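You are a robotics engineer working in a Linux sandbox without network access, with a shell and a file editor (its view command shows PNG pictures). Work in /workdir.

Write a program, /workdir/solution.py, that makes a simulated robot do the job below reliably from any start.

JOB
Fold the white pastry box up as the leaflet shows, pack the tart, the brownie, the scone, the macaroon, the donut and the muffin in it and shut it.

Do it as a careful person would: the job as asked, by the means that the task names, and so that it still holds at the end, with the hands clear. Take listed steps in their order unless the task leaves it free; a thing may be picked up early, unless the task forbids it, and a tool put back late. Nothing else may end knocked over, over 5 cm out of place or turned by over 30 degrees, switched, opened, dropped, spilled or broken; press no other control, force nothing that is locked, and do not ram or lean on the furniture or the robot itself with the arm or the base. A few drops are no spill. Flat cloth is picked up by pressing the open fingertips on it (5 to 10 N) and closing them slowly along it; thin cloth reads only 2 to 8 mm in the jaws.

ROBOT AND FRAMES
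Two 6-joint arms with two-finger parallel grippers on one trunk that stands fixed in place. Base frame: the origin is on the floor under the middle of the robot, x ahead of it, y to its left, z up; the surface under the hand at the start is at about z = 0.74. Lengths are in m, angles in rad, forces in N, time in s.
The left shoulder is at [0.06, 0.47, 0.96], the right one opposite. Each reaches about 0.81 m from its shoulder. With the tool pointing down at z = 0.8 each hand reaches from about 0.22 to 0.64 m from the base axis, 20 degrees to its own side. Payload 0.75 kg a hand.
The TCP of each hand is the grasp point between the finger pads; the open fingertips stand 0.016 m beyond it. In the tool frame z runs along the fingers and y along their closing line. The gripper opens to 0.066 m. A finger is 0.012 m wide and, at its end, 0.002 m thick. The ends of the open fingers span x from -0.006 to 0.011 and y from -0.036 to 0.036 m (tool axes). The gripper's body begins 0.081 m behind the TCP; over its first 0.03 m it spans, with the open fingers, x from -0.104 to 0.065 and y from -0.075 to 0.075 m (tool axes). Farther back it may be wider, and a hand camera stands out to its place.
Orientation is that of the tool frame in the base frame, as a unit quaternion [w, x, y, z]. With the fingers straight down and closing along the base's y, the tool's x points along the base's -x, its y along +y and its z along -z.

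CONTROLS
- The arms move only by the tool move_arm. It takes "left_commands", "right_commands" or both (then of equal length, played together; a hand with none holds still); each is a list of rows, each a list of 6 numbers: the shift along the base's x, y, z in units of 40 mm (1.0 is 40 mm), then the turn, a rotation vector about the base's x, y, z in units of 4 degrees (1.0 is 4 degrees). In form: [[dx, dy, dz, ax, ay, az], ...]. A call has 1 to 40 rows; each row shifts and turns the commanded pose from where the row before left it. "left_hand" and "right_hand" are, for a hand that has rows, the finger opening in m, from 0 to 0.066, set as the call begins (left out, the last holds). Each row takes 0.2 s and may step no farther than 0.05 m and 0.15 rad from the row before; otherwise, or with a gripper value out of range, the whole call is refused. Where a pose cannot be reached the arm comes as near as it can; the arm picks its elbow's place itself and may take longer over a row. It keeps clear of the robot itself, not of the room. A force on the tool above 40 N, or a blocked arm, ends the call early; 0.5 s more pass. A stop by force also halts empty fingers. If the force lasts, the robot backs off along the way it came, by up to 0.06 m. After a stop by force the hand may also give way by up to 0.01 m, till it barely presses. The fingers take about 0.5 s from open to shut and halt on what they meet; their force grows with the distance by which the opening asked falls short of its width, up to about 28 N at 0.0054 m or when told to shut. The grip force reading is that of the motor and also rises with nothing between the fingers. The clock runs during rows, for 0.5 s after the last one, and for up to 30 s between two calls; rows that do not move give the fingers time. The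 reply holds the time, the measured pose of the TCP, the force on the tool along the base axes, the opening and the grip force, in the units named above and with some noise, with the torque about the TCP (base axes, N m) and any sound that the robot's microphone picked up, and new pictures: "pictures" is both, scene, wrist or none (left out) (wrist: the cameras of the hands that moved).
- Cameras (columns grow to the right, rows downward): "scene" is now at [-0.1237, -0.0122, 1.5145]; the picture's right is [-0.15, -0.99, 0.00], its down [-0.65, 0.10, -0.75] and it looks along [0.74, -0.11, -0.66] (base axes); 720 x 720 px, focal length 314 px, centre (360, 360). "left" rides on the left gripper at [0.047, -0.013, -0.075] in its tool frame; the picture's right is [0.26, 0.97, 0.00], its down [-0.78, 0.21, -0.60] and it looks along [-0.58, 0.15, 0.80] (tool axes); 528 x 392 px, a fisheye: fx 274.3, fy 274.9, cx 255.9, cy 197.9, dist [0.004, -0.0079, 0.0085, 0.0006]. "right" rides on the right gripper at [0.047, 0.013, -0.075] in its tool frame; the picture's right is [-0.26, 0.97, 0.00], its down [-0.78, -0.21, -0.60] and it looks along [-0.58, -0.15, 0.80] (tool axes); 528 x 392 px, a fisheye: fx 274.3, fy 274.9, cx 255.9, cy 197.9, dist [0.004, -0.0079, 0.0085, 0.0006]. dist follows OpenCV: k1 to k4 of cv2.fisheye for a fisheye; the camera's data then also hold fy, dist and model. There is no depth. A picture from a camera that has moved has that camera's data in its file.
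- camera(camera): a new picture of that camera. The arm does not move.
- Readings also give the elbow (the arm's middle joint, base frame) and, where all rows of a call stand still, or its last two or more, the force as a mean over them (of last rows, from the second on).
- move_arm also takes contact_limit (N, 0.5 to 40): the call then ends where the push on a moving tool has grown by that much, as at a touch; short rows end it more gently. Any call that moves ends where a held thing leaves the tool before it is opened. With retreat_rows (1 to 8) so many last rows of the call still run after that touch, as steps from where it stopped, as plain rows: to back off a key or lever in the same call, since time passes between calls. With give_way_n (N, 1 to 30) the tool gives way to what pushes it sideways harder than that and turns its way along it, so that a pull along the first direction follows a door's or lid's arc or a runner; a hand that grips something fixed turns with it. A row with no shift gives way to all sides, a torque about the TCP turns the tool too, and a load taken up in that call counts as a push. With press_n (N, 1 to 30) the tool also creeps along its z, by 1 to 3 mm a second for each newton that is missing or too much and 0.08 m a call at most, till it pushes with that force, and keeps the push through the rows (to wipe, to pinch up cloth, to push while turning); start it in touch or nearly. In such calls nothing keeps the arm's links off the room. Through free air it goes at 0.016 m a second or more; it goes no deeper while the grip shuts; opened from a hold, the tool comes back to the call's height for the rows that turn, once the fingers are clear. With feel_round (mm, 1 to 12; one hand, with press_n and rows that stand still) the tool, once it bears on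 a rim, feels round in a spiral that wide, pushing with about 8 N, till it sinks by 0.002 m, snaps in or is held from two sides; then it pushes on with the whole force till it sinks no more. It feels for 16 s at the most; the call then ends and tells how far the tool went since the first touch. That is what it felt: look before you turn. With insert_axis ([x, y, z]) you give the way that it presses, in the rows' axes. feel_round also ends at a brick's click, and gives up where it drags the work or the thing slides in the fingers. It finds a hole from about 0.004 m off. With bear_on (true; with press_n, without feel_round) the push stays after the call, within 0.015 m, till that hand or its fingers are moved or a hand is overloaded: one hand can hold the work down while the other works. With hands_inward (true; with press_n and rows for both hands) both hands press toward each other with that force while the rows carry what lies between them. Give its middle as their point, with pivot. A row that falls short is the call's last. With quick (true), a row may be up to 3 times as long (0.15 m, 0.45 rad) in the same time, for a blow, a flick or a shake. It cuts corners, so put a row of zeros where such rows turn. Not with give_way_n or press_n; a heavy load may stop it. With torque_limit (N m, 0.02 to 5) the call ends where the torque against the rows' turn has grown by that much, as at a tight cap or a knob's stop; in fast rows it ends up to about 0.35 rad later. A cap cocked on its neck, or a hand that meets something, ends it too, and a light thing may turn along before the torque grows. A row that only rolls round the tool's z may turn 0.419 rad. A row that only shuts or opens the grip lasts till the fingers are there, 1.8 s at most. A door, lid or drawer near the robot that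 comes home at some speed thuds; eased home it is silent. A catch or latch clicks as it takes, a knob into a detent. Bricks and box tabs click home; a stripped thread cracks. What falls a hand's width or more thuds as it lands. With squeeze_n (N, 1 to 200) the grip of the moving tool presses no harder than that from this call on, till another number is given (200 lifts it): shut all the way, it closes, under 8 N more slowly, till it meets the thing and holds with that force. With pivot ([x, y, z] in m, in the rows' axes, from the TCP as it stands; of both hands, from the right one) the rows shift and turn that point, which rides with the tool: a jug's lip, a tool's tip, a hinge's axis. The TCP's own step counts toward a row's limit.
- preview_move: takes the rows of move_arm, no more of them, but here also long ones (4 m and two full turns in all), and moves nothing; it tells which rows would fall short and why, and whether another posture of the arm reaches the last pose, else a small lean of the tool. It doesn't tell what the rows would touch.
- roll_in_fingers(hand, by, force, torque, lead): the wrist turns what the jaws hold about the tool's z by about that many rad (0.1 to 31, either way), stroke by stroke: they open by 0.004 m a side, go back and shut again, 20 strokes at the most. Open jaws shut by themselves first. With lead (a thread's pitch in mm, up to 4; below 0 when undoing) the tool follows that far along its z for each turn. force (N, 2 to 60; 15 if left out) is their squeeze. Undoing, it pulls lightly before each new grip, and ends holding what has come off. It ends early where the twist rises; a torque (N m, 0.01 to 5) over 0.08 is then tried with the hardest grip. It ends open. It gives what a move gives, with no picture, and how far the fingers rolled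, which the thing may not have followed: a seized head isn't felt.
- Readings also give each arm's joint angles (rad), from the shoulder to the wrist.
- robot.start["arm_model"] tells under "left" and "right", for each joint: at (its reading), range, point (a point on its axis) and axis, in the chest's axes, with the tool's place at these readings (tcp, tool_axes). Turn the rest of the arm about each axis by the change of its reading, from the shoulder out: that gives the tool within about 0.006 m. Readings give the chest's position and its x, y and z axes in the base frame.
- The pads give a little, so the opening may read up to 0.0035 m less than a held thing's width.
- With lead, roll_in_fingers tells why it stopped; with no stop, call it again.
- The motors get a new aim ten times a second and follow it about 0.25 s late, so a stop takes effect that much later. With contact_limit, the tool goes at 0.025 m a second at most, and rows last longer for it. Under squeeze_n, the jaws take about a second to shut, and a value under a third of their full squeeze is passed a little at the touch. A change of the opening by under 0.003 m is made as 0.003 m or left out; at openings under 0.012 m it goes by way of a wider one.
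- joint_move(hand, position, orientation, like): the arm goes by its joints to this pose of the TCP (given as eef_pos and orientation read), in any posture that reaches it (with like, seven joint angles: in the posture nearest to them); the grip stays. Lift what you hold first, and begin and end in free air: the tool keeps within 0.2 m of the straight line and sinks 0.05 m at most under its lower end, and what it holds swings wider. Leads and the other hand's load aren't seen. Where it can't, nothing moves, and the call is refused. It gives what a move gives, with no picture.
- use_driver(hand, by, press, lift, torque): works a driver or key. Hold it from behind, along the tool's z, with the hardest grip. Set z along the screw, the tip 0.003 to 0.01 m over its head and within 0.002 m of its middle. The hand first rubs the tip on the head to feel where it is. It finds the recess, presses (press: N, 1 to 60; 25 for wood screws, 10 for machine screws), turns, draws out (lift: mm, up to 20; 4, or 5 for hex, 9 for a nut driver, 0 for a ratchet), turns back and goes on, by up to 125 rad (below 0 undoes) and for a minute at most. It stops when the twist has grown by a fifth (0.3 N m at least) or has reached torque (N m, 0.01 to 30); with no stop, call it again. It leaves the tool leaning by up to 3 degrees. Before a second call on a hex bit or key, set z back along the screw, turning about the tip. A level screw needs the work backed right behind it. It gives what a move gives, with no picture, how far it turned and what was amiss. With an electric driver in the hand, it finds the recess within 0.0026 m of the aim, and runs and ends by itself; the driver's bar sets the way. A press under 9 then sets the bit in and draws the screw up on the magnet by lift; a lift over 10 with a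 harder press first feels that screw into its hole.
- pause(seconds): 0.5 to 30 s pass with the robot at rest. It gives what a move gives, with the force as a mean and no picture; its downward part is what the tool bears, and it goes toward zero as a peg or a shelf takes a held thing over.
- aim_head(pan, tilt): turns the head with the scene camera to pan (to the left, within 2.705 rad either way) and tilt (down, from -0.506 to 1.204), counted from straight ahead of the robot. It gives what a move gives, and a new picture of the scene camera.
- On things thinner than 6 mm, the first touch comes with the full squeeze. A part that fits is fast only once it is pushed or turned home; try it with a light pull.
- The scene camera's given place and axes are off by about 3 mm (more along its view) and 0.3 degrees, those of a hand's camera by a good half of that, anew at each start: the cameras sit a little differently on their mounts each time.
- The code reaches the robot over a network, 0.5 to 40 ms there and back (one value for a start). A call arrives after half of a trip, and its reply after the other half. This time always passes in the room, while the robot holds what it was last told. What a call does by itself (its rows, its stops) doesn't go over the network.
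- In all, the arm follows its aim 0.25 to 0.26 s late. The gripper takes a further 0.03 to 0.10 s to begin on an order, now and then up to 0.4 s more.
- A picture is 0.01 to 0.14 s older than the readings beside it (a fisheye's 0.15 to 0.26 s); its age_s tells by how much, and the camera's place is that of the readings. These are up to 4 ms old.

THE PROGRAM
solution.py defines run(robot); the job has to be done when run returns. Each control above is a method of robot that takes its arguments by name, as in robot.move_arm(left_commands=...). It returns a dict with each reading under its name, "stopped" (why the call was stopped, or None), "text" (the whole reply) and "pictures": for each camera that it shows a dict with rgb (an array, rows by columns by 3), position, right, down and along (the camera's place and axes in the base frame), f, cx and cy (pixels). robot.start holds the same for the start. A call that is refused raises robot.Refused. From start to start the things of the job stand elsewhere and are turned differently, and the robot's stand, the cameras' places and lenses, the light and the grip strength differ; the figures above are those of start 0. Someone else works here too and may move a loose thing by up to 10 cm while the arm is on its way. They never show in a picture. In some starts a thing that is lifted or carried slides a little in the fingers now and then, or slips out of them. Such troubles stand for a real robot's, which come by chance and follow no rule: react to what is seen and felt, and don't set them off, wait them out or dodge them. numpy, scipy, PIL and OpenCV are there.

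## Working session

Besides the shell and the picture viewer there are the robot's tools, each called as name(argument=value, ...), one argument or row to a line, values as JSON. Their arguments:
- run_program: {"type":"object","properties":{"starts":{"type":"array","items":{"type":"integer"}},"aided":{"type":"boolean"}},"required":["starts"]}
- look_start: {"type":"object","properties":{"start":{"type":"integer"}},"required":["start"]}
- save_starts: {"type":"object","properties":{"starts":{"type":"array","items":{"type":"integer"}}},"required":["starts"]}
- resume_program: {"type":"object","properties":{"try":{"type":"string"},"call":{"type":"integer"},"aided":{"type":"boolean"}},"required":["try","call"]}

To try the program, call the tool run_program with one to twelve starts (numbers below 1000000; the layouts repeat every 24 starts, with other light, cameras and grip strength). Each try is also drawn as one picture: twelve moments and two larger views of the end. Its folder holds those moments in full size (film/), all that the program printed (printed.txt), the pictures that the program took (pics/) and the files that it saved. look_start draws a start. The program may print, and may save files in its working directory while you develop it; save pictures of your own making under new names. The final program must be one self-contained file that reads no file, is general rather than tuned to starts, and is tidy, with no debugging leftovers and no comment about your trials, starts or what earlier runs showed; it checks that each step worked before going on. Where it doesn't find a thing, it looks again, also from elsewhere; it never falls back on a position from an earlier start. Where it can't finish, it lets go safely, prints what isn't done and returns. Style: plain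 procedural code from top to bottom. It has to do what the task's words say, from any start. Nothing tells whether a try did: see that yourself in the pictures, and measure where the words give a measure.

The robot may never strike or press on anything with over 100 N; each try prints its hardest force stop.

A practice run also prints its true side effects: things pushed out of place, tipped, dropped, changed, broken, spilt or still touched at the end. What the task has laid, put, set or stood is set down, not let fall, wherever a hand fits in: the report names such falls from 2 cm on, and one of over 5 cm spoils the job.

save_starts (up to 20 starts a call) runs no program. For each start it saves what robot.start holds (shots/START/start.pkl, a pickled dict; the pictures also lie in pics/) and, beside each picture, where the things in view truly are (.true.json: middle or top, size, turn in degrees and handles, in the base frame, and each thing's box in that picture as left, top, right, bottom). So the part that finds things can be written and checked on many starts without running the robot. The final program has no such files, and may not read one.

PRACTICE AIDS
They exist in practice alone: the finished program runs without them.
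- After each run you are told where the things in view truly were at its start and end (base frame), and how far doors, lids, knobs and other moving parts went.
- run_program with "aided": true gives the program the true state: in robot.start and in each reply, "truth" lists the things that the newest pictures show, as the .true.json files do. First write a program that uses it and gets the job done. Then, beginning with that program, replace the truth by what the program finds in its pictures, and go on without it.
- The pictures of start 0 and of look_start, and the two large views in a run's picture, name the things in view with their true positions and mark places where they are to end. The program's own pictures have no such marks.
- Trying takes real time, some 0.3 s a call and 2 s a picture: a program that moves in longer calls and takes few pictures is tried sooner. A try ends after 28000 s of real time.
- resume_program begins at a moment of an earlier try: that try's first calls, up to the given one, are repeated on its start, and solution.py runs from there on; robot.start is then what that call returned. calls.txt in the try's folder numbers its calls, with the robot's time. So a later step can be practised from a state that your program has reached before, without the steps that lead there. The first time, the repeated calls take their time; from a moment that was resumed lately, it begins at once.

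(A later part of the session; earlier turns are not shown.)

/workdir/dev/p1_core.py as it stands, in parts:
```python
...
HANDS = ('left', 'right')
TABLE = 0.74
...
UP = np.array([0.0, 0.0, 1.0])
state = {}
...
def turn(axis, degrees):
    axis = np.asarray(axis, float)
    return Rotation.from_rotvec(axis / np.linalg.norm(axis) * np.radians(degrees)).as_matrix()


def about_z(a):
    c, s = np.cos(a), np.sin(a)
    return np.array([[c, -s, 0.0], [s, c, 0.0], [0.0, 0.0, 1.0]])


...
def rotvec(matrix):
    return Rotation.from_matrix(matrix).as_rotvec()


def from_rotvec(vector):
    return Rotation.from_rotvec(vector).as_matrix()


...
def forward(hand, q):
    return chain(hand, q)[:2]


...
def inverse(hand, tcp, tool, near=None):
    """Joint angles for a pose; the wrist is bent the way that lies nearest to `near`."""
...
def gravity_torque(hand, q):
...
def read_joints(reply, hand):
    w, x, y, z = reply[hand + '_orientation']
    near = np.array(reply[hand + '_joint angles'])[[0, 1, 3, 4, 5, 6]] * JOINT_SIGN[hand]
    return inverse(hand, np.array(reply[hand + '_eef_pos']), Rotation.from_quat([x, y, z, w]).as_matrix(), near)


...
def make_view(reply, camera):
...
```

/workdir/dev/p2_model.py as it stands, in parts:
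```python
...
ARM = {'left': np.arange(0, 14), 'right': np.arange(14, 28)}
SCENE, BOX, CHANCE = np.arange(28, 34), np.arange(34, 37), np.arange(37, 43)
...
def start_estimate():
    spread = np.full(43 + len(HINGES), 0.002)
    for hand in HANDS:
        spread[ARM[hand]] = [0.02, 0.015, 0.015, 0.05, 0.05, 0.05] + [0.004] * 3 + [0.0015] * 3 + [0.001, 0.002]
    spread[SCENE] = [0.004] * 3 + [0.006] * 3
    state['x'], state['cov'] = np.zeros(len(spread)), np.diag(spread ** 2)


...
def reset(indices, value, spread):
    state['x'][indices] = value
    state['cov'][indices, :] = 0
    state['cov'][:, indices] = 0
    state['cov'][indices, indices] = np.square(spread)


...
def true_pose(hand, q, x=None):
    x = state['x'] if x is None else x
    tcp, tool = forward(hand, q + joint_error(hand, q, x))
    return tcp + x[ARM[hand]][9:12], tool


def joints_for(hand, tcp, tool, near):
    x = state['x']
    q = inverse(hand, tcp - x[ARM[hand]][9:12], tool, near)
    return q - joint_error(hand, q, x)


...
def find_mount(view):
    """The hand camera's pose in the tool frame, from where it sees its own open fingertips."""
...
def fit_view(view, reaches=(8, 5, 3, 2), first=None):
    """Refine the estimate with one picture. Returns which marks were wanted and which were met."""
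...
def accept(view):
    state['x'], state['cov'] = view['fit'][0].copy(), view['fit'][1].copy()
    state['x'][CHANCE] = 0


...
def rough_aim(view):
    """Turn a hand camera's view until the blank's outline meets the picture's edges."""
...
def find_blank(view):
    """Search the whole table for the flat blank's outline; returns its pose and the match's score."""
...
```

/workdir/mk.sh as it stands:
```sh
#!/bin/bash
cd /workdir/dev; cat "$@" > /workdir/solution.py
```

```bash
cd /workdir; cat > dev/p3_move.py <<'E'
# ---------------------------------------------------------------- moving the arms
# The joints sag and stick. Each command is therefore led by the sag, and by the friction band
# in the direction of travel; both are trimmed from what free moves really did.

SAG = np.array([0.0, 0.0038, 0.0017, 0.0, 0.02, 0.0])
BAND_FIXED = np.array([0.0025, 0.004, 0.007, 0.0025, 0.0025, 0.0025])
BAND_PER_LOAD = np.array([0.0, 0.002, 0.0, 0.0, 0.0, 0.0])
TIP = np.array([0.004, 0.0, 0.016])
OPEN = 0.066


def start_arms(robot):
    reply = robot.start
    state['robot'], state['reply'], state['arm'] = robot, reply, {}
    for hand in HANDS:
        q = read_joints(reply, hand)
        aim = forward(hand, q - 0.4 * SAG * gravity_torque(hand, q))
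        state['arm'][hand] = {'q': q, 'aim': aim, 'goal': forward(hand, q), 'opening': OPEN,
                              'trim': np.zeros((6, 2)), 'doubt': np.tile(np.diag([0.008 ** 2, 0.002 ** 2]), (6, 1, 1))}
        state['arm'][hand]['doubt'][1, 1, 1] = 0.004 ** 2


def pose_now(hand):
    return true_pose(hand, state['arm'][hand]['q'])


def tip_now(hand, point=TIP):
    tcp, tool = pose_now(hand)
    return tcp + tool @ point


def tool_axes(heading, toward=None, lean=0.0):
    """Fingers down with the camera facing `heading` (rad), then tipped by `lean` degrees toward a direction."""
    tool = about_z(heading) @ np.diag([-1.0, 1.0, -1.0])
    return tool if not lean else turn(np.cross(toward, UP), lean) @ tool


def tip_pose(place, tool, point=TIP):
    """The pose that puts a point of the tool at a place."""
    return np.asarray(place) - tool @ point, tool


def fill_in(start, poses, step, degrees):
    rows = []
    for tcp, tool in poses:
        swing = rotvec(tool @ start[1].T)
        tip0, tip1 = start[0] + start[1] @ TIP, tcp + tool @ TIP
        n = max(1, int(np.ceil(max(np.linalg.norm(tip1 - tip0) / step, np.degrees(np.linalg.norm(swing)) / degrees) - 1e-6)))
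        for k in range(1, n + 1):
            rows.append(tip_pose(tip0 + (tip1 - tip0) * k / n, from_rotvec(swing * k / n) @ start[1]))
        start = (tcp, tool)
    return rows


def sag_and_band(hand, q):
    load, trim = gravity_torque(hand, q), state['arm'][hand]['trim']
    return trim[:, 0] - SAG * load, np.maximum(BAND_FIXED + BAND_PER_LOAD * np.abs(load) + trim[:, 1], 0.001)


def plan_rows(hand, poses):
    """Rows that make the arm pass through the poses; and for each, its joints, travel sides and aim."""
    arm = state['arm'][hand]
    q, aim = arm['q'], arm['aim']
    lead, band = sag_and_band(hand, q)
    side = np.clip((inverse(hand, *aim, q) - q - lead) / band, -1, 1)
    plan = []
    for tcp, tool in poses:
        wanted = joints_for(hand, tcp, tool, q)
        side = np.clip(side + (wanted - q) / 0.0015, -1, 1)
        q = wanted
        lead, band = sag_and_band(hand, q)
        target = forward(hand, q + lead + side * band)
        shift, swing = target[0] - aim[0], rotvec(target[1] @ aim[1].T)
        scale = min(1.0, 0.048 / max(np.linalg.norm(shift), 1e-9), 0.145 / max(np.linalg.norm(swing), 1e-9))
        row = np.round(np.r_[shift / 0.04, np.degrees(swing) / 4] * scale, 3)
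        aim = (aim[0] + row[:3] * 0.04, from_rotvec(np.radians(row[3:] * 4)) @ aim[1])
        plan.append((row.tolist(), q, side, aim))
    return plan


def learn_friction(hand, wanted, side):
    arm = state['arm'][hand]
    for j in np.flatnonzero(np.abs(side) > 0.9):
        h = np.array([1.0, side[j]])
        gain = arm['doubt'][j] @ h / (h @ arm['doubt'][j] @ h + 0.0025 ** 2)
        arm['trim'][j] += gain * np.clip(wanted[j] - arm['q'][j], -0.03, 0.03)
        arm['doubt'][j] -= np.outer(gain, h @ arm['doubt'][j])


def take_reply(reply):
    state['reply'] = reply
    state['sounds'] = state.get('sounds', '') + ' '.join(line for line in reply['text'].split('\n') if 'click' in line or 'thud' in line)
    for hand in HANDS:
        if hand + '_eef_pos' in reply:
            state['arm'][hand]['q'] = read_joints(reply, hand)
    return reply


def move(paths, grip=None, step=0.022, degrees=5.0, touching=(), wait=0, look=False, **options):
    """Take the hands in `paths` through their poses. `touching` names hands that may bear on something.
    Returns False if the robot stopped or fell short."""
    poses = {hand: fill_in(state['arm'][hand]['goal'], path, step, degrees) for hand, path in paths.items()}
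    count = max(len(p) for p in poses.values()) + wait + (1 if look else 0)
    plans = {hand: plan_rows(hand, p + p[-1:] * (count - len(p))) for hand, p in poses.items()}
    for hand, opening in (grip or {}).items():
        options[hand + '_hand'] = state['arm'][hand]['opening'] = opening
    for first in range(0, count, 40):
        last = min(first + 40, count)
        rows = {hand + '_commands': [entry[0] for entry in plan[first:last]] for hand, plan in plans.items()}
        reply = take_reply(state['robot'].move_arm(pictures='wrist' if look and last == count else 'none', **rows, **options))
        short = 'out of reach' in reply['text'] or 'short by' in reply['text']
        for hand, plan in plans.items():
            arm = state['arm'][hand]
            arm['aim'], arm['goal'] = plan[last - 1][3], poses[hand][min(last, len(poses[hand])) - 1]
            arm['doubt'][:, 0, 0] += 0.002 ** 2
            if reply['stopped'] or short:
                arm['aim'], arm['goal'] = forward(hand, arm['q'] + sag_and_band(hand, arm['q'])[0]), pose_now(hand)
                arm['doubt'][:, 0, 0] += 0.01 ** 2
            elif last == count and hand not in touching:
                learn_friction(hand, *plan[-1][1:3])
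        if reply['stopped'] or short:
            return False
    return True


def snapshot(camera):
    reply = dict(state['reply'], **state['robot'].camera(camera=camera))
    return make_view(take_reply(reply), camera)


def box_point(x, y, z=0.0):
    """A place given in the box frame, z from the table."""
    box = state['x'][BOX]
    return about_z(box[2]) @ [x, y, z] + [box[0], box[1], TABLE]


def box_way(x, y, z=0.0):
    return about_z(state['x'][BOX[2]]) @ np.array([x, y, z], float)


def in_box(place):
    box = state['x'][BOX]
    return (np.asarray(place) - [box[0], box[1], TABLE]) @ about_z(box[2])


def box_heading(degrees):
    return state['x'][BOX[2]] + np.radians(degrees)


E
cat > dev/dbg.py <<'E'
import pickle, time
np.set_printoptions(linewidth=200, precision=1, suppress=True)
LOG = []
def parts(r):
    out=[]
    for t in r.get('truth',[]):
        n=t['name'].replace('white pastry box','').strip().replace('left ','-').replace('right ','+').replace(' wall','').replace('lid ','')
        if 'now' in t and abs(t['now'])>0.5: out.append(f"{n}={t['now']:.0f}")
        elif n=='': out.append(f"BOX{t['centre']} {t['yaw']:.0f} t{t['tilt']}")
    return ' | '.join(out)
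_take=take_reply
def take_reply(reply):
    _take(reply); state['calls']=state.get('calls',0)+1
    if reply.get('pictures'): LOG.append((state['calls'],state.get('tag',''),reply,state['x'].copy(),state['cov'].copy()))
    extra=[l for l in reply['text'].split('\n') if l and not l.startswith(('left_','right_','chest','head','time','left joints','right joints'))]
    if extra or reply['stopped']: print('  !!',state['calls'],reply['stopped'],extra)
    return reply
def say(tag,hand,point=TIP):
    a=state['arm'][hand]; p,R=pose_now(hand); g=a['goal']; r=state['reply']
    print(state['calls'],tag,hand[0],'tip',in_box(p+R@point)*1000,'err',(p+R@point-g[0]-g[1]@point)@about_z(state['x'][BOX[2]])*1000,np.degrees(rotvec(R@g[1].T)),'F',np.array(r[hand+'_ft_force']).round(),'w%.1f/%.0f'%(r[hand+'_grip_width']*1000,r[hand+'_finger_force']),parts(r) if r.get('pictures') else '')
def dump():
    pickle.dump((LOG,state['mount']),open('log.pkl','wb'))
def save_state():
    s={k:v for k,v in state.items() if k not in('robot','reply','views')}
    pickle.dump(s,open('state_%d.pkl'%state['calls'],'wb'))
def view_pose(hand,target,heading,lean,height):
    way=np.array([np.cos(heading),np.sin(heading),0]); tool=tool_axes(heading,way,lean)
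    down=np.radians(26+lean)
    cam=np.array([target[0],target[1],TABLE+height])-way*height*np.tan(down)
    return cam-tool@state['mount'][hand][0],tool
def setup(robot):
    start_estimate(); start_arms(robot); state['calls']=0
    V={c:make_view(robot.start,c) for c in robot.start['pictures']}
    state['mount']={h:find_mount(V[h]) for h in HANDS}
    pose,sc=find_blank(V['scene']); reset(BOX,pose,[0.02,0.02,0.05])
    fit_view(V['scene'],(4,3,2,2)); accept(V['scene'])
    fit_view(V['left'],(12,8,5,3,2),rough_aim(V['left'])); accept(V['left'])
    for h in HANDS: state['arm'][h]['goal']=pose_now(h)
    for hand,looks in (('left',((0,0.1,-60,-10,0.26),(0,-0.05,-100,15,0.2),(0,0.05,0,-20,0.2),(0.0,0.2,20,0,0.2))),('right',((0,-0.08,80,15,0.24),(0,-0.1,40,25,0.19),(0,-0.13,110,25,0.17)))):
        for k,(x,y,hd,lean,ht) in enumerate(looks):
            move({hand:[view_pose(hand,box_point(x,y),np.radians(hd),lean,ht)]},look=True)
            v=make_view(state['reply'],hand)
            f=fit_view(v,(12,8,5,3,2),rough_aim(v) if k==0 else None); accept(v); say('cal %d %.2f'%f,hand)
        print(hand,state['x'][ARM[hand]]*1000,state['x'][BOX]*1000,state['arm'][hand]['trim'].T.ravel()*1000)
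E
cat > dev/e4.py <<'E'
def run(robot):
    setup(robot)
    move({'right':[(np.array([0.3,-0.2,0.95]),tool_axes(0.5))]})
    h='left'
    for s,y in ((1,0.05),(-1,0.05)):
        tool=tool_axes(box_heading(-90))
        inner=lambda w: np.array([0.004,-s*w/2,0.016])
        I=np.array([s*0.092,y,0])
        move({h:[tip_pose(box_point(*(I+[0,0,0.07])),tool,inner(OPEN))]},grip={h:OPEN}); say('above',h,inner(OPEN))
        for z in (0.015,0.008,0.002,-0.004):
            move({h:[tip_pose(box_point(*(I+[0,0,z])),tool,inner(OPEN))]},step=0.008,touching=[h] if z<0.005 else [],look=z<0); say('down',h,inner(OPEN))
        for w in (0.062,0.058):
            move({h:[tip_pose(box_point(*(I+[0,0,-0.004])),tool,inner(w))]},grip={h:w},step=0.002,touching=[h],look=True,wait=2); say('close',h,inner(w))
        for a,w in ((5,0.058),(10,0.058),(20,0.055),(30,0.055),(40,0.052)):
            T=turn(box_way(0,-s),a)@tool
            move({h:[tip_pose(box_point(*(I+[0,0,-0.004])),T,inner(w))]},grip={h:w},degrees=2,touching=[h],look=True); say('tilt %d'%a,h,inner(w))
        move({h:[tip_pose(box_point(*(I+[0,0,-0.002])),T,inner(OPEN))]},grip={h:OPEN},touching=[h],wait=2,look=True); say('open',h,inner(OPEN))
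        move({h:[tip_pose(box_point(*(I+[-s*0.02,0,0.08])),T,inner(OPEN))]},look=True); say('up',h,inner(OPEN))
    dump()
E
./mk.sh p1_core.py p2_model.py p3_move.py dbg.py e4.py
```

```text
(no output)
```

run_program(
  starts=[5],
  aided=true,
)

```text
start 5: the program ran to its end; ended at 74 s after 36 calls; force stops 0; side effects: none; picture: runs/009_start5/film.png
truly, at the start (base frame, m): white pastry box middle [0.415, 0.226, 0.741], turned -4.0 degrees; tart middle [0.314, -0.241, 0.751], turned -155.0 degrees; white pastry box inside top [0.415, 0.227, 0.742], turned -4.0 degrees; brownie middle [0.333, -0.323, 0.751], turned -35.0 degrees; scone middle [0.337, -0.135, 0.753], turned -80.0 degrees; macaroon middle [0.547, -0.065, 0.754], turned -7.0 degrees; donut middle [0.428, -0.306, 0.75], turned 150.0 degrees; muffin middle [0.493, -0.182, 0.755], turned 65.0 degrees; white pastry box left front ear middle [0.28, 0.103, 0.741], turned to -0.0 degrees (shut 90.0, open 0.0); white pastry box front wall middle [0.406, 0.095, 0.741], turned to -0.0 degrees (shut 90.0, open 0.0); white pastry box wall top middle [0.405, 0.067, 0.741], turned to -0.0 degrees (shut 90.0, open 0.0); white pastry box inner wall middle [0.403, 0.039, 0.741], turned to -0.0 degrees (shut 90.0, open 0.0); white pastry box left side middle [0.288, 0.234, 0.741], turned to 0.0 degrees (shut 90.0, open 0.0); white pastry box right front ear middle [0.533, 0.086, 0.741], turned to -0.0 degrees (shut 90.0, open 0.0); white pastry box right side middle [0.542, 0.217, 0.741], turned to 0.0 degrees (shut 90.0, open 0.0); white pastry box left back ear middle [0.298, 0.364, 0.741], turned to 0.0 degrees (shut 90.0, open 0.0)
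truly, at the end (base frame, m): white pastry box middle [0.416, 0.225, 0.741], turned -4.0 degrees; tart middle [0.314, -0.241, 0.751], turned -155.0 degrees; white pastry box inside top [0.416, 0.226, 0.742], turned -4.0 degrees; brownie middle [0.333, -0.323, 0.751], turned -35.0 degrees; scone middle [0.337, -0.135, 0.753], turned -80.0 degrees; macaroon middle [0.547, -0.065, 0.754], turned -7.0 degrees; donut middle [0.428, -0.306, 0.75], turned 150.0 degrees; muffin middle [0.493, -0.182, 0.755], turned 65.0 degrees; white pastry box left side middle [0.289, 0.233, 0.741], turned to 0.4 degrees (shut 90.0, open 0.0); white pastry box left back ear middle [0.299, 0.363, 0.741], turned to 0.1 degrees (shut 90.0, open 0.0); white pastry box back wall middle [0.425, 0.355, 0.741], turned to 0.0 degrees (shut 90.0, open 0.0); white pastry box left front ear middle [0.281, 0.102, 0.741], turned to 0.1 degrees (shut 90.0, open 0.0); white pastry box front wall middle [0.407, 0.094, 0.741], turned to 0.1 degrees (shut 90.0, open 0.0); white pastry box left lid wing middle [0.316, 0.494, 0.741], turned to 0.0 degrees (shut 90.0, open 0.0); white pastry box right side middle [0.543, 0.216, 0.741], turned to 0.1 degrees (shut 90.0, open 0.0); white pastry box wall top middle [0.405, 0.066, 0.741], turned to 0.0 degrees (shut 90.0, open 0.0)
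truly, parts that move: white pastry box left front ear turns from 90 (shut) to 0 (open) degrees: -0 at the start, -0 to 0.1 on the way, 0.1 at the end; white pastry box front wall turns from 90 (shut) to 0 (open) degrees: -0 at the start, -0 to 0.1 on the way, 0.1 at the end; white pastry box wall top turns from 90 (shut) to 0 (open) degrees: -0 at the start, -0 to -0 on the way, 0 at the end; white pastry box inner wall turns from 90 (shut) to 0 (open) degrees: -0 at the start, -0 to -0 on the way, -0 at the end; white pastry box left side turns from 90 (shut) to 0 (open) degrees: 0 at the start, 0 to 0.4 on the way, 0.4 at the end; white pastry box right front ear turns from 90 (shut) to 0 (open) degrees: -0 at the start, -0 to -0 on the way, 0 at the end; white pastry box right side turns from 90 (shut) to 0 (open) degrees: 0 at the start, 0 to 0.1 on the way, 0.1 at the end; white pastry box left back ear turns from 90 (shut) to 0 (open) degrees: 0 at the start, 0 to 0.1 on the way, 0.1 at the end
.7] [-0.4 -1.  -0.1] F [12. -3. -1.] w58.1/0 BOX[0.418, 0.225, 0.741] -4 t0
17 tilt 10 l tip [95.7 49.7  1.8] err [ 3.7 -0.3  5.8] [-0.5 -0.9 -0.1] F [10. -2. -1.] w58.1/0 BOX[0.418, 0.225, 0.741] -4 t0
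18 tilt 20 l tip [95.2 48.1  1.9] err [ 3.2 -1.9  5.9] [-0.9 -0.4 -0.3] F [10. -3. -1.] w54.8/0 BOX[0.418, 0.224, 0.741] -4 t0
19 tilt 30 l tip [93.4 47.1  2.3] err [ 1.4 -2.9  6.3] [-1.1  0.1 -0.7] F [ 9. -3. -2.] w54.5/0 BOX[0.417, 0.223, 0.741] -4 t0
20 tilt 40 l tip [90.2 46.1  2.3] err [-1.8 -3.9  6.3] [-1.   0.5 -0.7] F [ 7. -2.  2.] w51.0/0 BOX[0.415, 0.223, 0.741] -4 t0
21 open l tip [87.4 46.   2.1] err [-4.6 -4.   4.1] [-0.6  0.8 -1. ] F [-10.   3.  10.] w65.6/0 BOX[0.412, 0.224, 0.741] -4 t0
22 up l tip [66.6 46.  77.8] err [-5.4 -4.  -2.2] [-0.8  1.  -0.9] F [ 7. -3. -6.] w65.9/0 BOX[0.411, 0.224, 0.741] -4 t0
23 above l tip [-89.2  55.   68.3] err [ 2.8  5.  -1.7] [1.1 0.1 0.4] F [ 6. -4. -5.] w65.9/0 
24 down l tip [-93.6  50.7  16.3] err [-1.6  0.7  1.3] [-0.1  0.  -0.3] F [ 2. -2.  5.] w65.9/0 
25 down l tip [-93.8  51.3   6.7] err [-1.8  1.3 -1.3] [0.3 0.4 0.1] F [-5.  4.  4.] w65.9/0 
26 down l tip [-92.4  50.8   2.9] err [-0.4  0.8  0.9] [0.4 0.1 0.1] F [-5.  5.  6.] w65.9/0 
27 down l tip [-89.9  49.4   2.5] err [ 2.1 -0.6  6.5] [-0.1 -0.4  0.3] F [-7.  5. 23.] w64.8/0 BOX[0.412, 0.224, 0.741] -4 t0
28 close l tip [-90.1  48.9   2.2] err [ 1.9 -1.1  6.2] [-0.4 -0.4  0.5] F [-13.   8.  22.] w62.9/4 BOX[0.414, 0.223, 0.741] -4 t0
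29 close l tip [-90.3  48.4   2.3] err [ 1.7 -1.6  6.3] [-0.3 -0.5  0.5] F [-13.   6.  19.] w60.5/9 BOX[0.417, 0.223, 0.741] -4 t0
30 tilt 5 l tip [-88.6  48.4   2.6] err [ 3.4 -1.6  6.6] [-0.1 -0.8  0.5] F [-8.  3. 15.] w57.2/0 BOX[0.417, 0.223, 0.741] -4 t0
31 tilt 10 l tip [-88.6  48.2   2.9] err [ 3.4 -1.8  6.9] [ 0.1 -0.8  0.3] F [-7.  2. 16.] w57.0/0 BOX[0.417, 0.223, 0.741] -4 t0
32 tilt 20 l tip [-89.2  48.    2.9] err [ 2.8 -2.   6.9] [ 0.2 -1.   0.3] F [-6. -0. 15.] w53.2/0 BOX[0.416, 0.223, 0.741] -4 t0
33 tilt 30 l tip [-89.7  48.1   3.4] err [ 2.3 -1.9  7.4] [ 0.6 -0.5  0.2] F [-6. -1. 14.] w55.1/0 BOX[0.416, 0.223, 0.741] -4 t0
34 tilt 40 l tip [-90.3  48.7   3.6] err [ 1.7 -1.3  7.6] [ 0.8 -0.3  0.2] F [-5. -1. 14.] w51.0/0 BOX[0.415, 0.224, 0.741] -4 t0
35 open l tip [-89.6  49.4   4.2] err [ 2.4 -0.6  6.2] [ 1.  -0.4  0.6] F [ 7. -6.  2.] w65.1/0 BOX[0.416, 0.224, 0.741] -4 t0
36 up l tip [-72.8  54.4  80.2] err [-0.8  4.4  0.2] [2.3 0.2 0.4] F [-2. -0. -6.] w65.9/0 BOX[0.416, 0.225, 0.741] -4 t0
```

```bash
cd /workdir; head -24 $(ls -d runs/* | tail -1)/printed.txt
```

```text
1 cal 285 0.81 l tip [-18.9 143.7 167.4] err [-3.7  1.6  5.4] [-0.3  0.5  0.4] F [ 1. -1.  3.] w65.9/0 BOX[0.415, 0.226, 0.741] -4 t0
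2 cal 123 0.70 l tip [ 22.8  57.1 123.3] err [1.3 0.7 0.4] [ 0.4 -0.  -0.1] F [-7.  1.  2.] w65.9/0 BOX[0.415, 0.226, 0.741] -4 t0
3 cal 255 0.81 l tip [-13.2  58.8  99.1] err [-1.9 -1.   0.3] [-0.3 -0.5 -0. ] F [-9.  3.  1.] w65.9/0 BOX[0.415, 0.226, 0.741] -4 t0
4 cal 156 0.70 l tip [-50.9 188.3 108.8] err [ 2.5 -0.   0.4] [ 0.  -0.8 -0.3] F [ 9. -1. -2.] w65.9/0 BOX[0.415, 0.226, 0.741] -4 t0
left [-34.9   1.5   7.7 113.6  -7.4 -31.6   0.9  -2.2   0.7  -0.2  -0.7   0.3   0.2   0.3] [411.5 230.9 -60. ] [-2.  13.3 -0.5  2.  -3.2 -3.2 -0.2  0.4 -0.7  0.6  3.4  0.7]
5 cal 374 0.86 r tip [ -11.9 -216.6  176.1] err [-3.7  9.3 11.1] [ 4.3  2.2 -3.3] F [ -9. -11.  -1.] w65.9/0 BOX[0.415, 0.226, 0.741] -4 t0
6 cal 257 0.85 r tip [-107.2 -210.4  132.5] err [2.  5.4 5.1] [ 0.9 -0.6  0.5] F [ 4. 13. -1.] w65.9/0 BOX[0.415, 0.226, 0.741] -4 t0
7 cal 353 0.76 r tip [  61.1 -249.7  106.9] err [-0.3 -0.5 -0.4] [-0.4  0.5  0.1] F [-14. -12.  -1.] w65.9/0 BOX[0.415, 0.226, 0.741] -4 t0
right [ -6.5  -3.1  -0.1  61.  -29.8  34.2  -0.5  -0.7   0.   -0.2  -0.1   0.4  -0.1   0. ] [412.7 232.4 -55.8] [ 2.   6.9  6.3 -2.2 -5.3 -1.6  0.3  0.7  1.4 -0.6 -4.5  2.5]
9 above l tip [90.6 50.7 69.5] err [-1.4  0.7 -0.5] [-0.1  1.   0.5] F [-12.   4.   0.] w65.9/0 
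10 down l tip [91.7 49.2 15.8] err [-0.3 -0.8  0.8] [-0.1  0.2 -0.6] F [ 3. -0.  4.] w65.9/0 
11 down l tip [91.5 49.5  8.8] err [-0.5 -0.5  0.8] [ 0.1  0.2 -0.4] F [ 3. -1.  3.] w65.9/0 
12 down l tip [92.7 50.6  2.4] err [0.7 0.6 0.4] [-0.1 -0.2  0.2] F [ 3. -2.  3.] w65.9/0 
13 down l tip [92.8 50.4  1.3] err [0.8 0.4 5.3] [-0.2 -0.3  0.2] F [-13.   6.  11.] w65.9/0 BOX[0.416, 0.226, 0.741] -4 t0
14 close l tip [95.2 50.   1.1] err [ 3.2 -0.   5.1] [-0.4 -0.9  0. ] F [ 8. -2. 15.] w62.1/0 BOX[0.418, 0.225, 0.741] -4 t0
15 close l tip [96.  49.7  1.4] err [ 4.  -0.3  5.4] [-0.1 -0.8  0. ] F [12. -2. 12.] w57.8/0 BOX[0.419, 0.225, 0.741] -4 t0
16 tilt 5 l tip [95.7 49.8  1.7] err [ 3.7 -0.2  5.7] [-0.4 -1.  -0.1] F [12. -3. -1.] w58.1/0 BOX[0.418, 0.225, 0.741] -4 t0
17 tilt 10 l tip [95.7 49.7  1.8] err [ 3.7 -0.3  5.8] [-0.5 -0.9 -0.1] F [10. -2. -1.] w58.1/0 BOX[0.418, 0.225, 0.741] -4 t0
18 tilt 20 l tip [95.2 48.1  1.9] err [ 3.2 -1.9  5.9] [-0.9 -0.4 -0.3] F [10. -3. -1.] w54.8/0 BOX[0.418, 0.224, 0.741] -4 t0
19 tilt 30 l tip [93.4 47.1  2.3] err [ 1.4 -2.9  6.3] [-1.1  0.1 -0.7] F [ 9. -3. -2.] w54.5/0 BOX[0.417, 0.223, 0.741] -4 t0
20 tilt 40 l tip [90.2 46.1  2.3] err [-1.8 -3.9  6.3] [-1.   0.5 -0.7] F [ 7. -2.  2.] w51.0/0 BOX[0.415, 0.223, 0.741] -4 t0
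21 open l tip [87.4 46.   2.1] err [-4.6 -4.   4.1] [-0.6  0.8 -1. ] F [-10.   3.  10.] w65.6/0 BOX[0.412, 0.224, 0.741] -4 t0
22 up l tip [66.6 46.  77.8] err [-5.4 -4.  -2.2] [-0.8  1.  -0.9] F [ 7. -3. -6.] w65.9/0 BOX[0.411, 0.224, 0.741] -4 t0
23 above l tip [-89.2  55.   68.3] err [ 2.8  5.  -1.7] [1.1 0.1 0.4] F [ 6. -4. -5.] w65.9/0 
```

```bash
cd /workdir && cat mk.sh && cat dev/p1_core.py
```

```text
#!/bin/bash
cd /workdir/dev; cat "$@" > /workdir/solution.py
"""Fold the white pastry box, pack the six pastries and shut the lid."""
import cv2
import numpy as np
from scipy.ndimage import map_coordinates
from scipy.optimize import least_squares
from scipy.spatial.transform import Rotation

HANDS = ('left', 'right')
TABLE = 0.74
CARD = 0.0015
UP = np.array([0.0, 0.0, 1.0])

state = {}


class GiveUp(Exception):
    """A step cannot be finished; the text says which."""


# ---------------------------------------------------------------- geometry

def turn(axis, degrees):
    axis = np.asarray(axis, float)
    return Rotation.from_rotvec(axis / np.linalg.norm(axis) * np.radians(degrees)).as_matrix()


def about_z(a):
    c, s = np.cos(a), np.sin(a)
    return np.array([[c, -s, 0.0], [s, c, 0.0], [0.0, 0.0, 1.0]])


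def about_y(a):
    c, s = np.cos(a), np.sin(a)
    return np.array([[c, 0.0, s], [0.0, 1.0, 0.0], [-s, 0.0, c]])


def rotvec(matrix):
    return Rotation.from_matrix(matrix).as_rotvec()


def from_rotvec(vector):
    return Rotation.from_rotvec(vector).as_matrix()


def unit(v):
    v = np.asarray(v, float)
    return v / np.maximum(np.linalg.norm(v, axis=-1, keepdims=True), 1e-12)


def wrap(angle):
    return (angle + np.pi) % (2 * np.pi) - np.pi


# ---------------------------------------------------------------- arm kinematics

SHOULDER = {'left': np.array([0.06, 0.47, 0.96]), 'right': np.array([0.06, -0.47, 0.96])}
JOINT_SIGN = {'left': np.array([-1, 1, 1, -1, 1, -1]), 'right': np.ones(6)}
UPPER_ARM, ELBOW_BEND, FOREARM, WRIST_TO_TCP = 0.30594, 0.1974, 0.3, 0.1998
JOINT_LOW = np.array([-3.0, -1.78, 0.2, -3.0, -1.8, -3.0])
JOINT_HIGH = np.array([3.0, 1.17, 3.05, 3.0, 2.15, 3.0])


def chain(hand, q):
    """Tool position and axes, and a point on and the direction of each joint's axis."""
    waist = about_z(q[0])
    shoulder = SHOULDER[hand]
    elbow = shoulder + UPPER_ARM * (waist @ about_y(q[1] + ELBOW_BEND))[:, 2]
    forearm = waist @ about_y(q[1] + q[2])
    wrist = elbow + FOREARM * forearm[:, 2]
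    rolled = forearm @ about_z(q[3])
    tool = rolled @ about_y(q[4]) @ about_z(q[5])
    points = np.array([shoulder, shoulder, elbow, wrist, wrist, wrist])
    axes = np.array([waist[:, 2], waist[:, 1], waist[:, 1], forearm[:, 2], rolled[:, 1], tool[:, 2]])
    return wrist + WRIST_TO_TCP * tool[:, 2], tool, points, axes


def forward(hand, q):
    return chain(hand, q)[:2]


def jacobian(hand, q):
    tcp, _, points, axes = chain(hand, q)
    return np.vstack([np.cross(axes, tcp - points).T, axes.T])


def inverse(hand, tcp, tool, near=None):
    """Joint angles for a pose; the wrist is bent the way that lies nearest to `near`."""
    w = tcp - WRIST_TO_TCP * tool[:, 2] - SHOULDER[hand]
    d = min(np.linalg.norm(w), UPPER_ARM + FOREARM - 1e-5)
    lean = np.arctan2(np.hypot(w[0], w[1]), w[2])
    a = np.arccos((UPPER_ARM ** 2 + d * d - FOREARM ** 2) / (2 * UPPER_ARM * d))
    b = np.arccos((FOREARM ** 2 + d * d - UPPER_ARM ** 2) / (2 * FOREARM * d))
    waist, shoulder = np.arctan2(w[1], w[0]), lean - a - ELBOW_BEND
    m = (about_z(waist) @ about_y(lean + b)).T @ tool
    q = np.array([waist, shoulder, lean + b - shoulder, np.arctan2(m[1, 2], m[0, 2]),
                  np.arccos(np.clip(m[2, 2], -1, 1)), np.arctan2(m[2, 1], -m[2, 0])])
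    if near is None:
        return q
    options = [near + wrap(x - near) for x in (q, q + [0, 0, 0, np.pi, -2 * q[4], np.pi])]
    return min(options, key=lambda x: np.abs(x - near).sum())


def gravity_torque(hand, q):
    _, tool, points, axes = chain(hand, q)
    shoulder, elbow, wrist = points[0], points[2], points[3]
    weights = ((7.8, 0.4 * shoulder + 0.6 * elbow, 2), (2.9, 0.6 * elbow + 0.4 * wrist, 3),
               (4.9, 0.15 * elbow + 0.85 * wrist, 4), (7.8, wrist + 0.1 * tool[:, 2], 6))
    torque = np.zeros(6)
    for weight, centre, joints in weights:
        arm = centre - points[:joints]
        torque[:joints] += weight * (arm[:, 0] * axes[:joints, 1] - arm[:, 1] * axes[:joints, 0])
    return torque


def read_joints(reply, hand):
    w, x, y, z = reply[hand + '_orientation']
    near = np.array(reply[hand + '_joint angles'])[[0, 1, 3, 4, 5, 6]] * JOINT_SIGN[hand]
    return inverse(hand, np.array(reply[hand + '_eef_pos']), Rotation.from_quat([x, y, z, w]).as_matrix(), near)


# ---------------------------------------------------------------- cameras

def make_view(reply, camera):
    picture = reply['pictures'][camera]
    view = {'camera': camera, 'rgb': picture['rgb'].astype(np.float32),
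            'focal': np.array([picture['f'], picture.get('fy', picture['f'])]),
            'centre': np.array([picture['cx'], picture['cy']]),
            'dist': picture.get('dist'),
            'pos': np.array(picture['position']),
            'axes': np.array([picture['right'], picture['down'], picture['along']]),
            'joints': {hand: read_joints(reply, hand) for hand in HANDS},
            'opening': {hand: reply[hand + '_grip_width'] for hand in HANDS}}
    view['given'] = (view['pos'], view['axes'])
    return view


def to_pixels(view, points):
    c = (np.asarray(points) - view['pos']) @ view['axes'].T
    if view['dist'] is None:
        return view['centre'] + view['focal'] * c[..., :2] / np.maximum(c[..., 2:], 1e-3)
    r = np.maximum(np.hypot(c[..., 0], c[..., 1]), 1e-9)
    t = np.minimum(np.arctan2(r, c[..., 2]), 1.6)
    k = view['dist']
    bent = t * (1 + t ** 2 * (k[0] + t ** 2 * (k[1] + t ** 2 * (k[2] + t ** 2 * k[3]))))
    return view['centre'] + view['focal'] * c[..., :2] * (bent / r)[..., None]


def to_rays(view, pixels):
    n = (np.asarray(pixels, float) - view['centre']) / view['focal']
    if view['dist'] is None:
        return unit(np.concatenate([n, np.ones_like(n[..., :1])], -1)) @ view['axes']
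    bent = np.maximum(np.linalg.norm(n, axis=-1, keepdims=True), 1e-9)
    k, t = view['dist'], bent
    for _ in range(6):
        t = bent / (1 + t ** 2 * (k[0] + t ** 2 * (k[1] + t ** 2 * (k[2] + t ** 2 * k[3]))))
    return np.concatenate([n / bent * np.sin(t), np.cos(t)], -1) @ view['axes']


def on_level(view, pixels, z):
    rays = to_rays(view, pixels)
    return view['pos'] + rays * (z - view['pos'][2]) / np.minimum(rays[..., 2:], -1e-3)


def sample(image, pixels, order=1):
    return map_coordinates(image, [pixels[..., 1], pixels[..., 0]], order=order)


def picture_normals(view, points, along, outward):
    """Pixels of edge points, and unit normals of the edges in the picture that point outward."""
    pixels = to_pixels(view, points)
    normals = unit(to_pixels(view, points + 0.0005 * along) - pixels)[:, ::-1] * [1, -1]
    side = ((to_pixels(view, points + 0.0005 * outward) - pixels) * normals).sum(1)
    return pixels, normals * np.where(side < 0, -1, 1)[:, None]


def peak(scores, offsets):
    """Place and height of the highest score of each row, and whether it lies inside the row."""
    best = scores.argmax(1)
    k = np.clip(best, 1, scores.shape[1] - 2)
    rows = np.arange(len(k))
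    before, here, after = scores[rows, k - 1], scores[rows, k], scores[rows, k + 1]
    bend = np.minimum(before - 2 * here + after, -1e-6)
    return offsets[k] + np.clip(0.5 * (before - after) / bend, -1, 1) * (offsets[1] - offsets[0]), here, best == k
```

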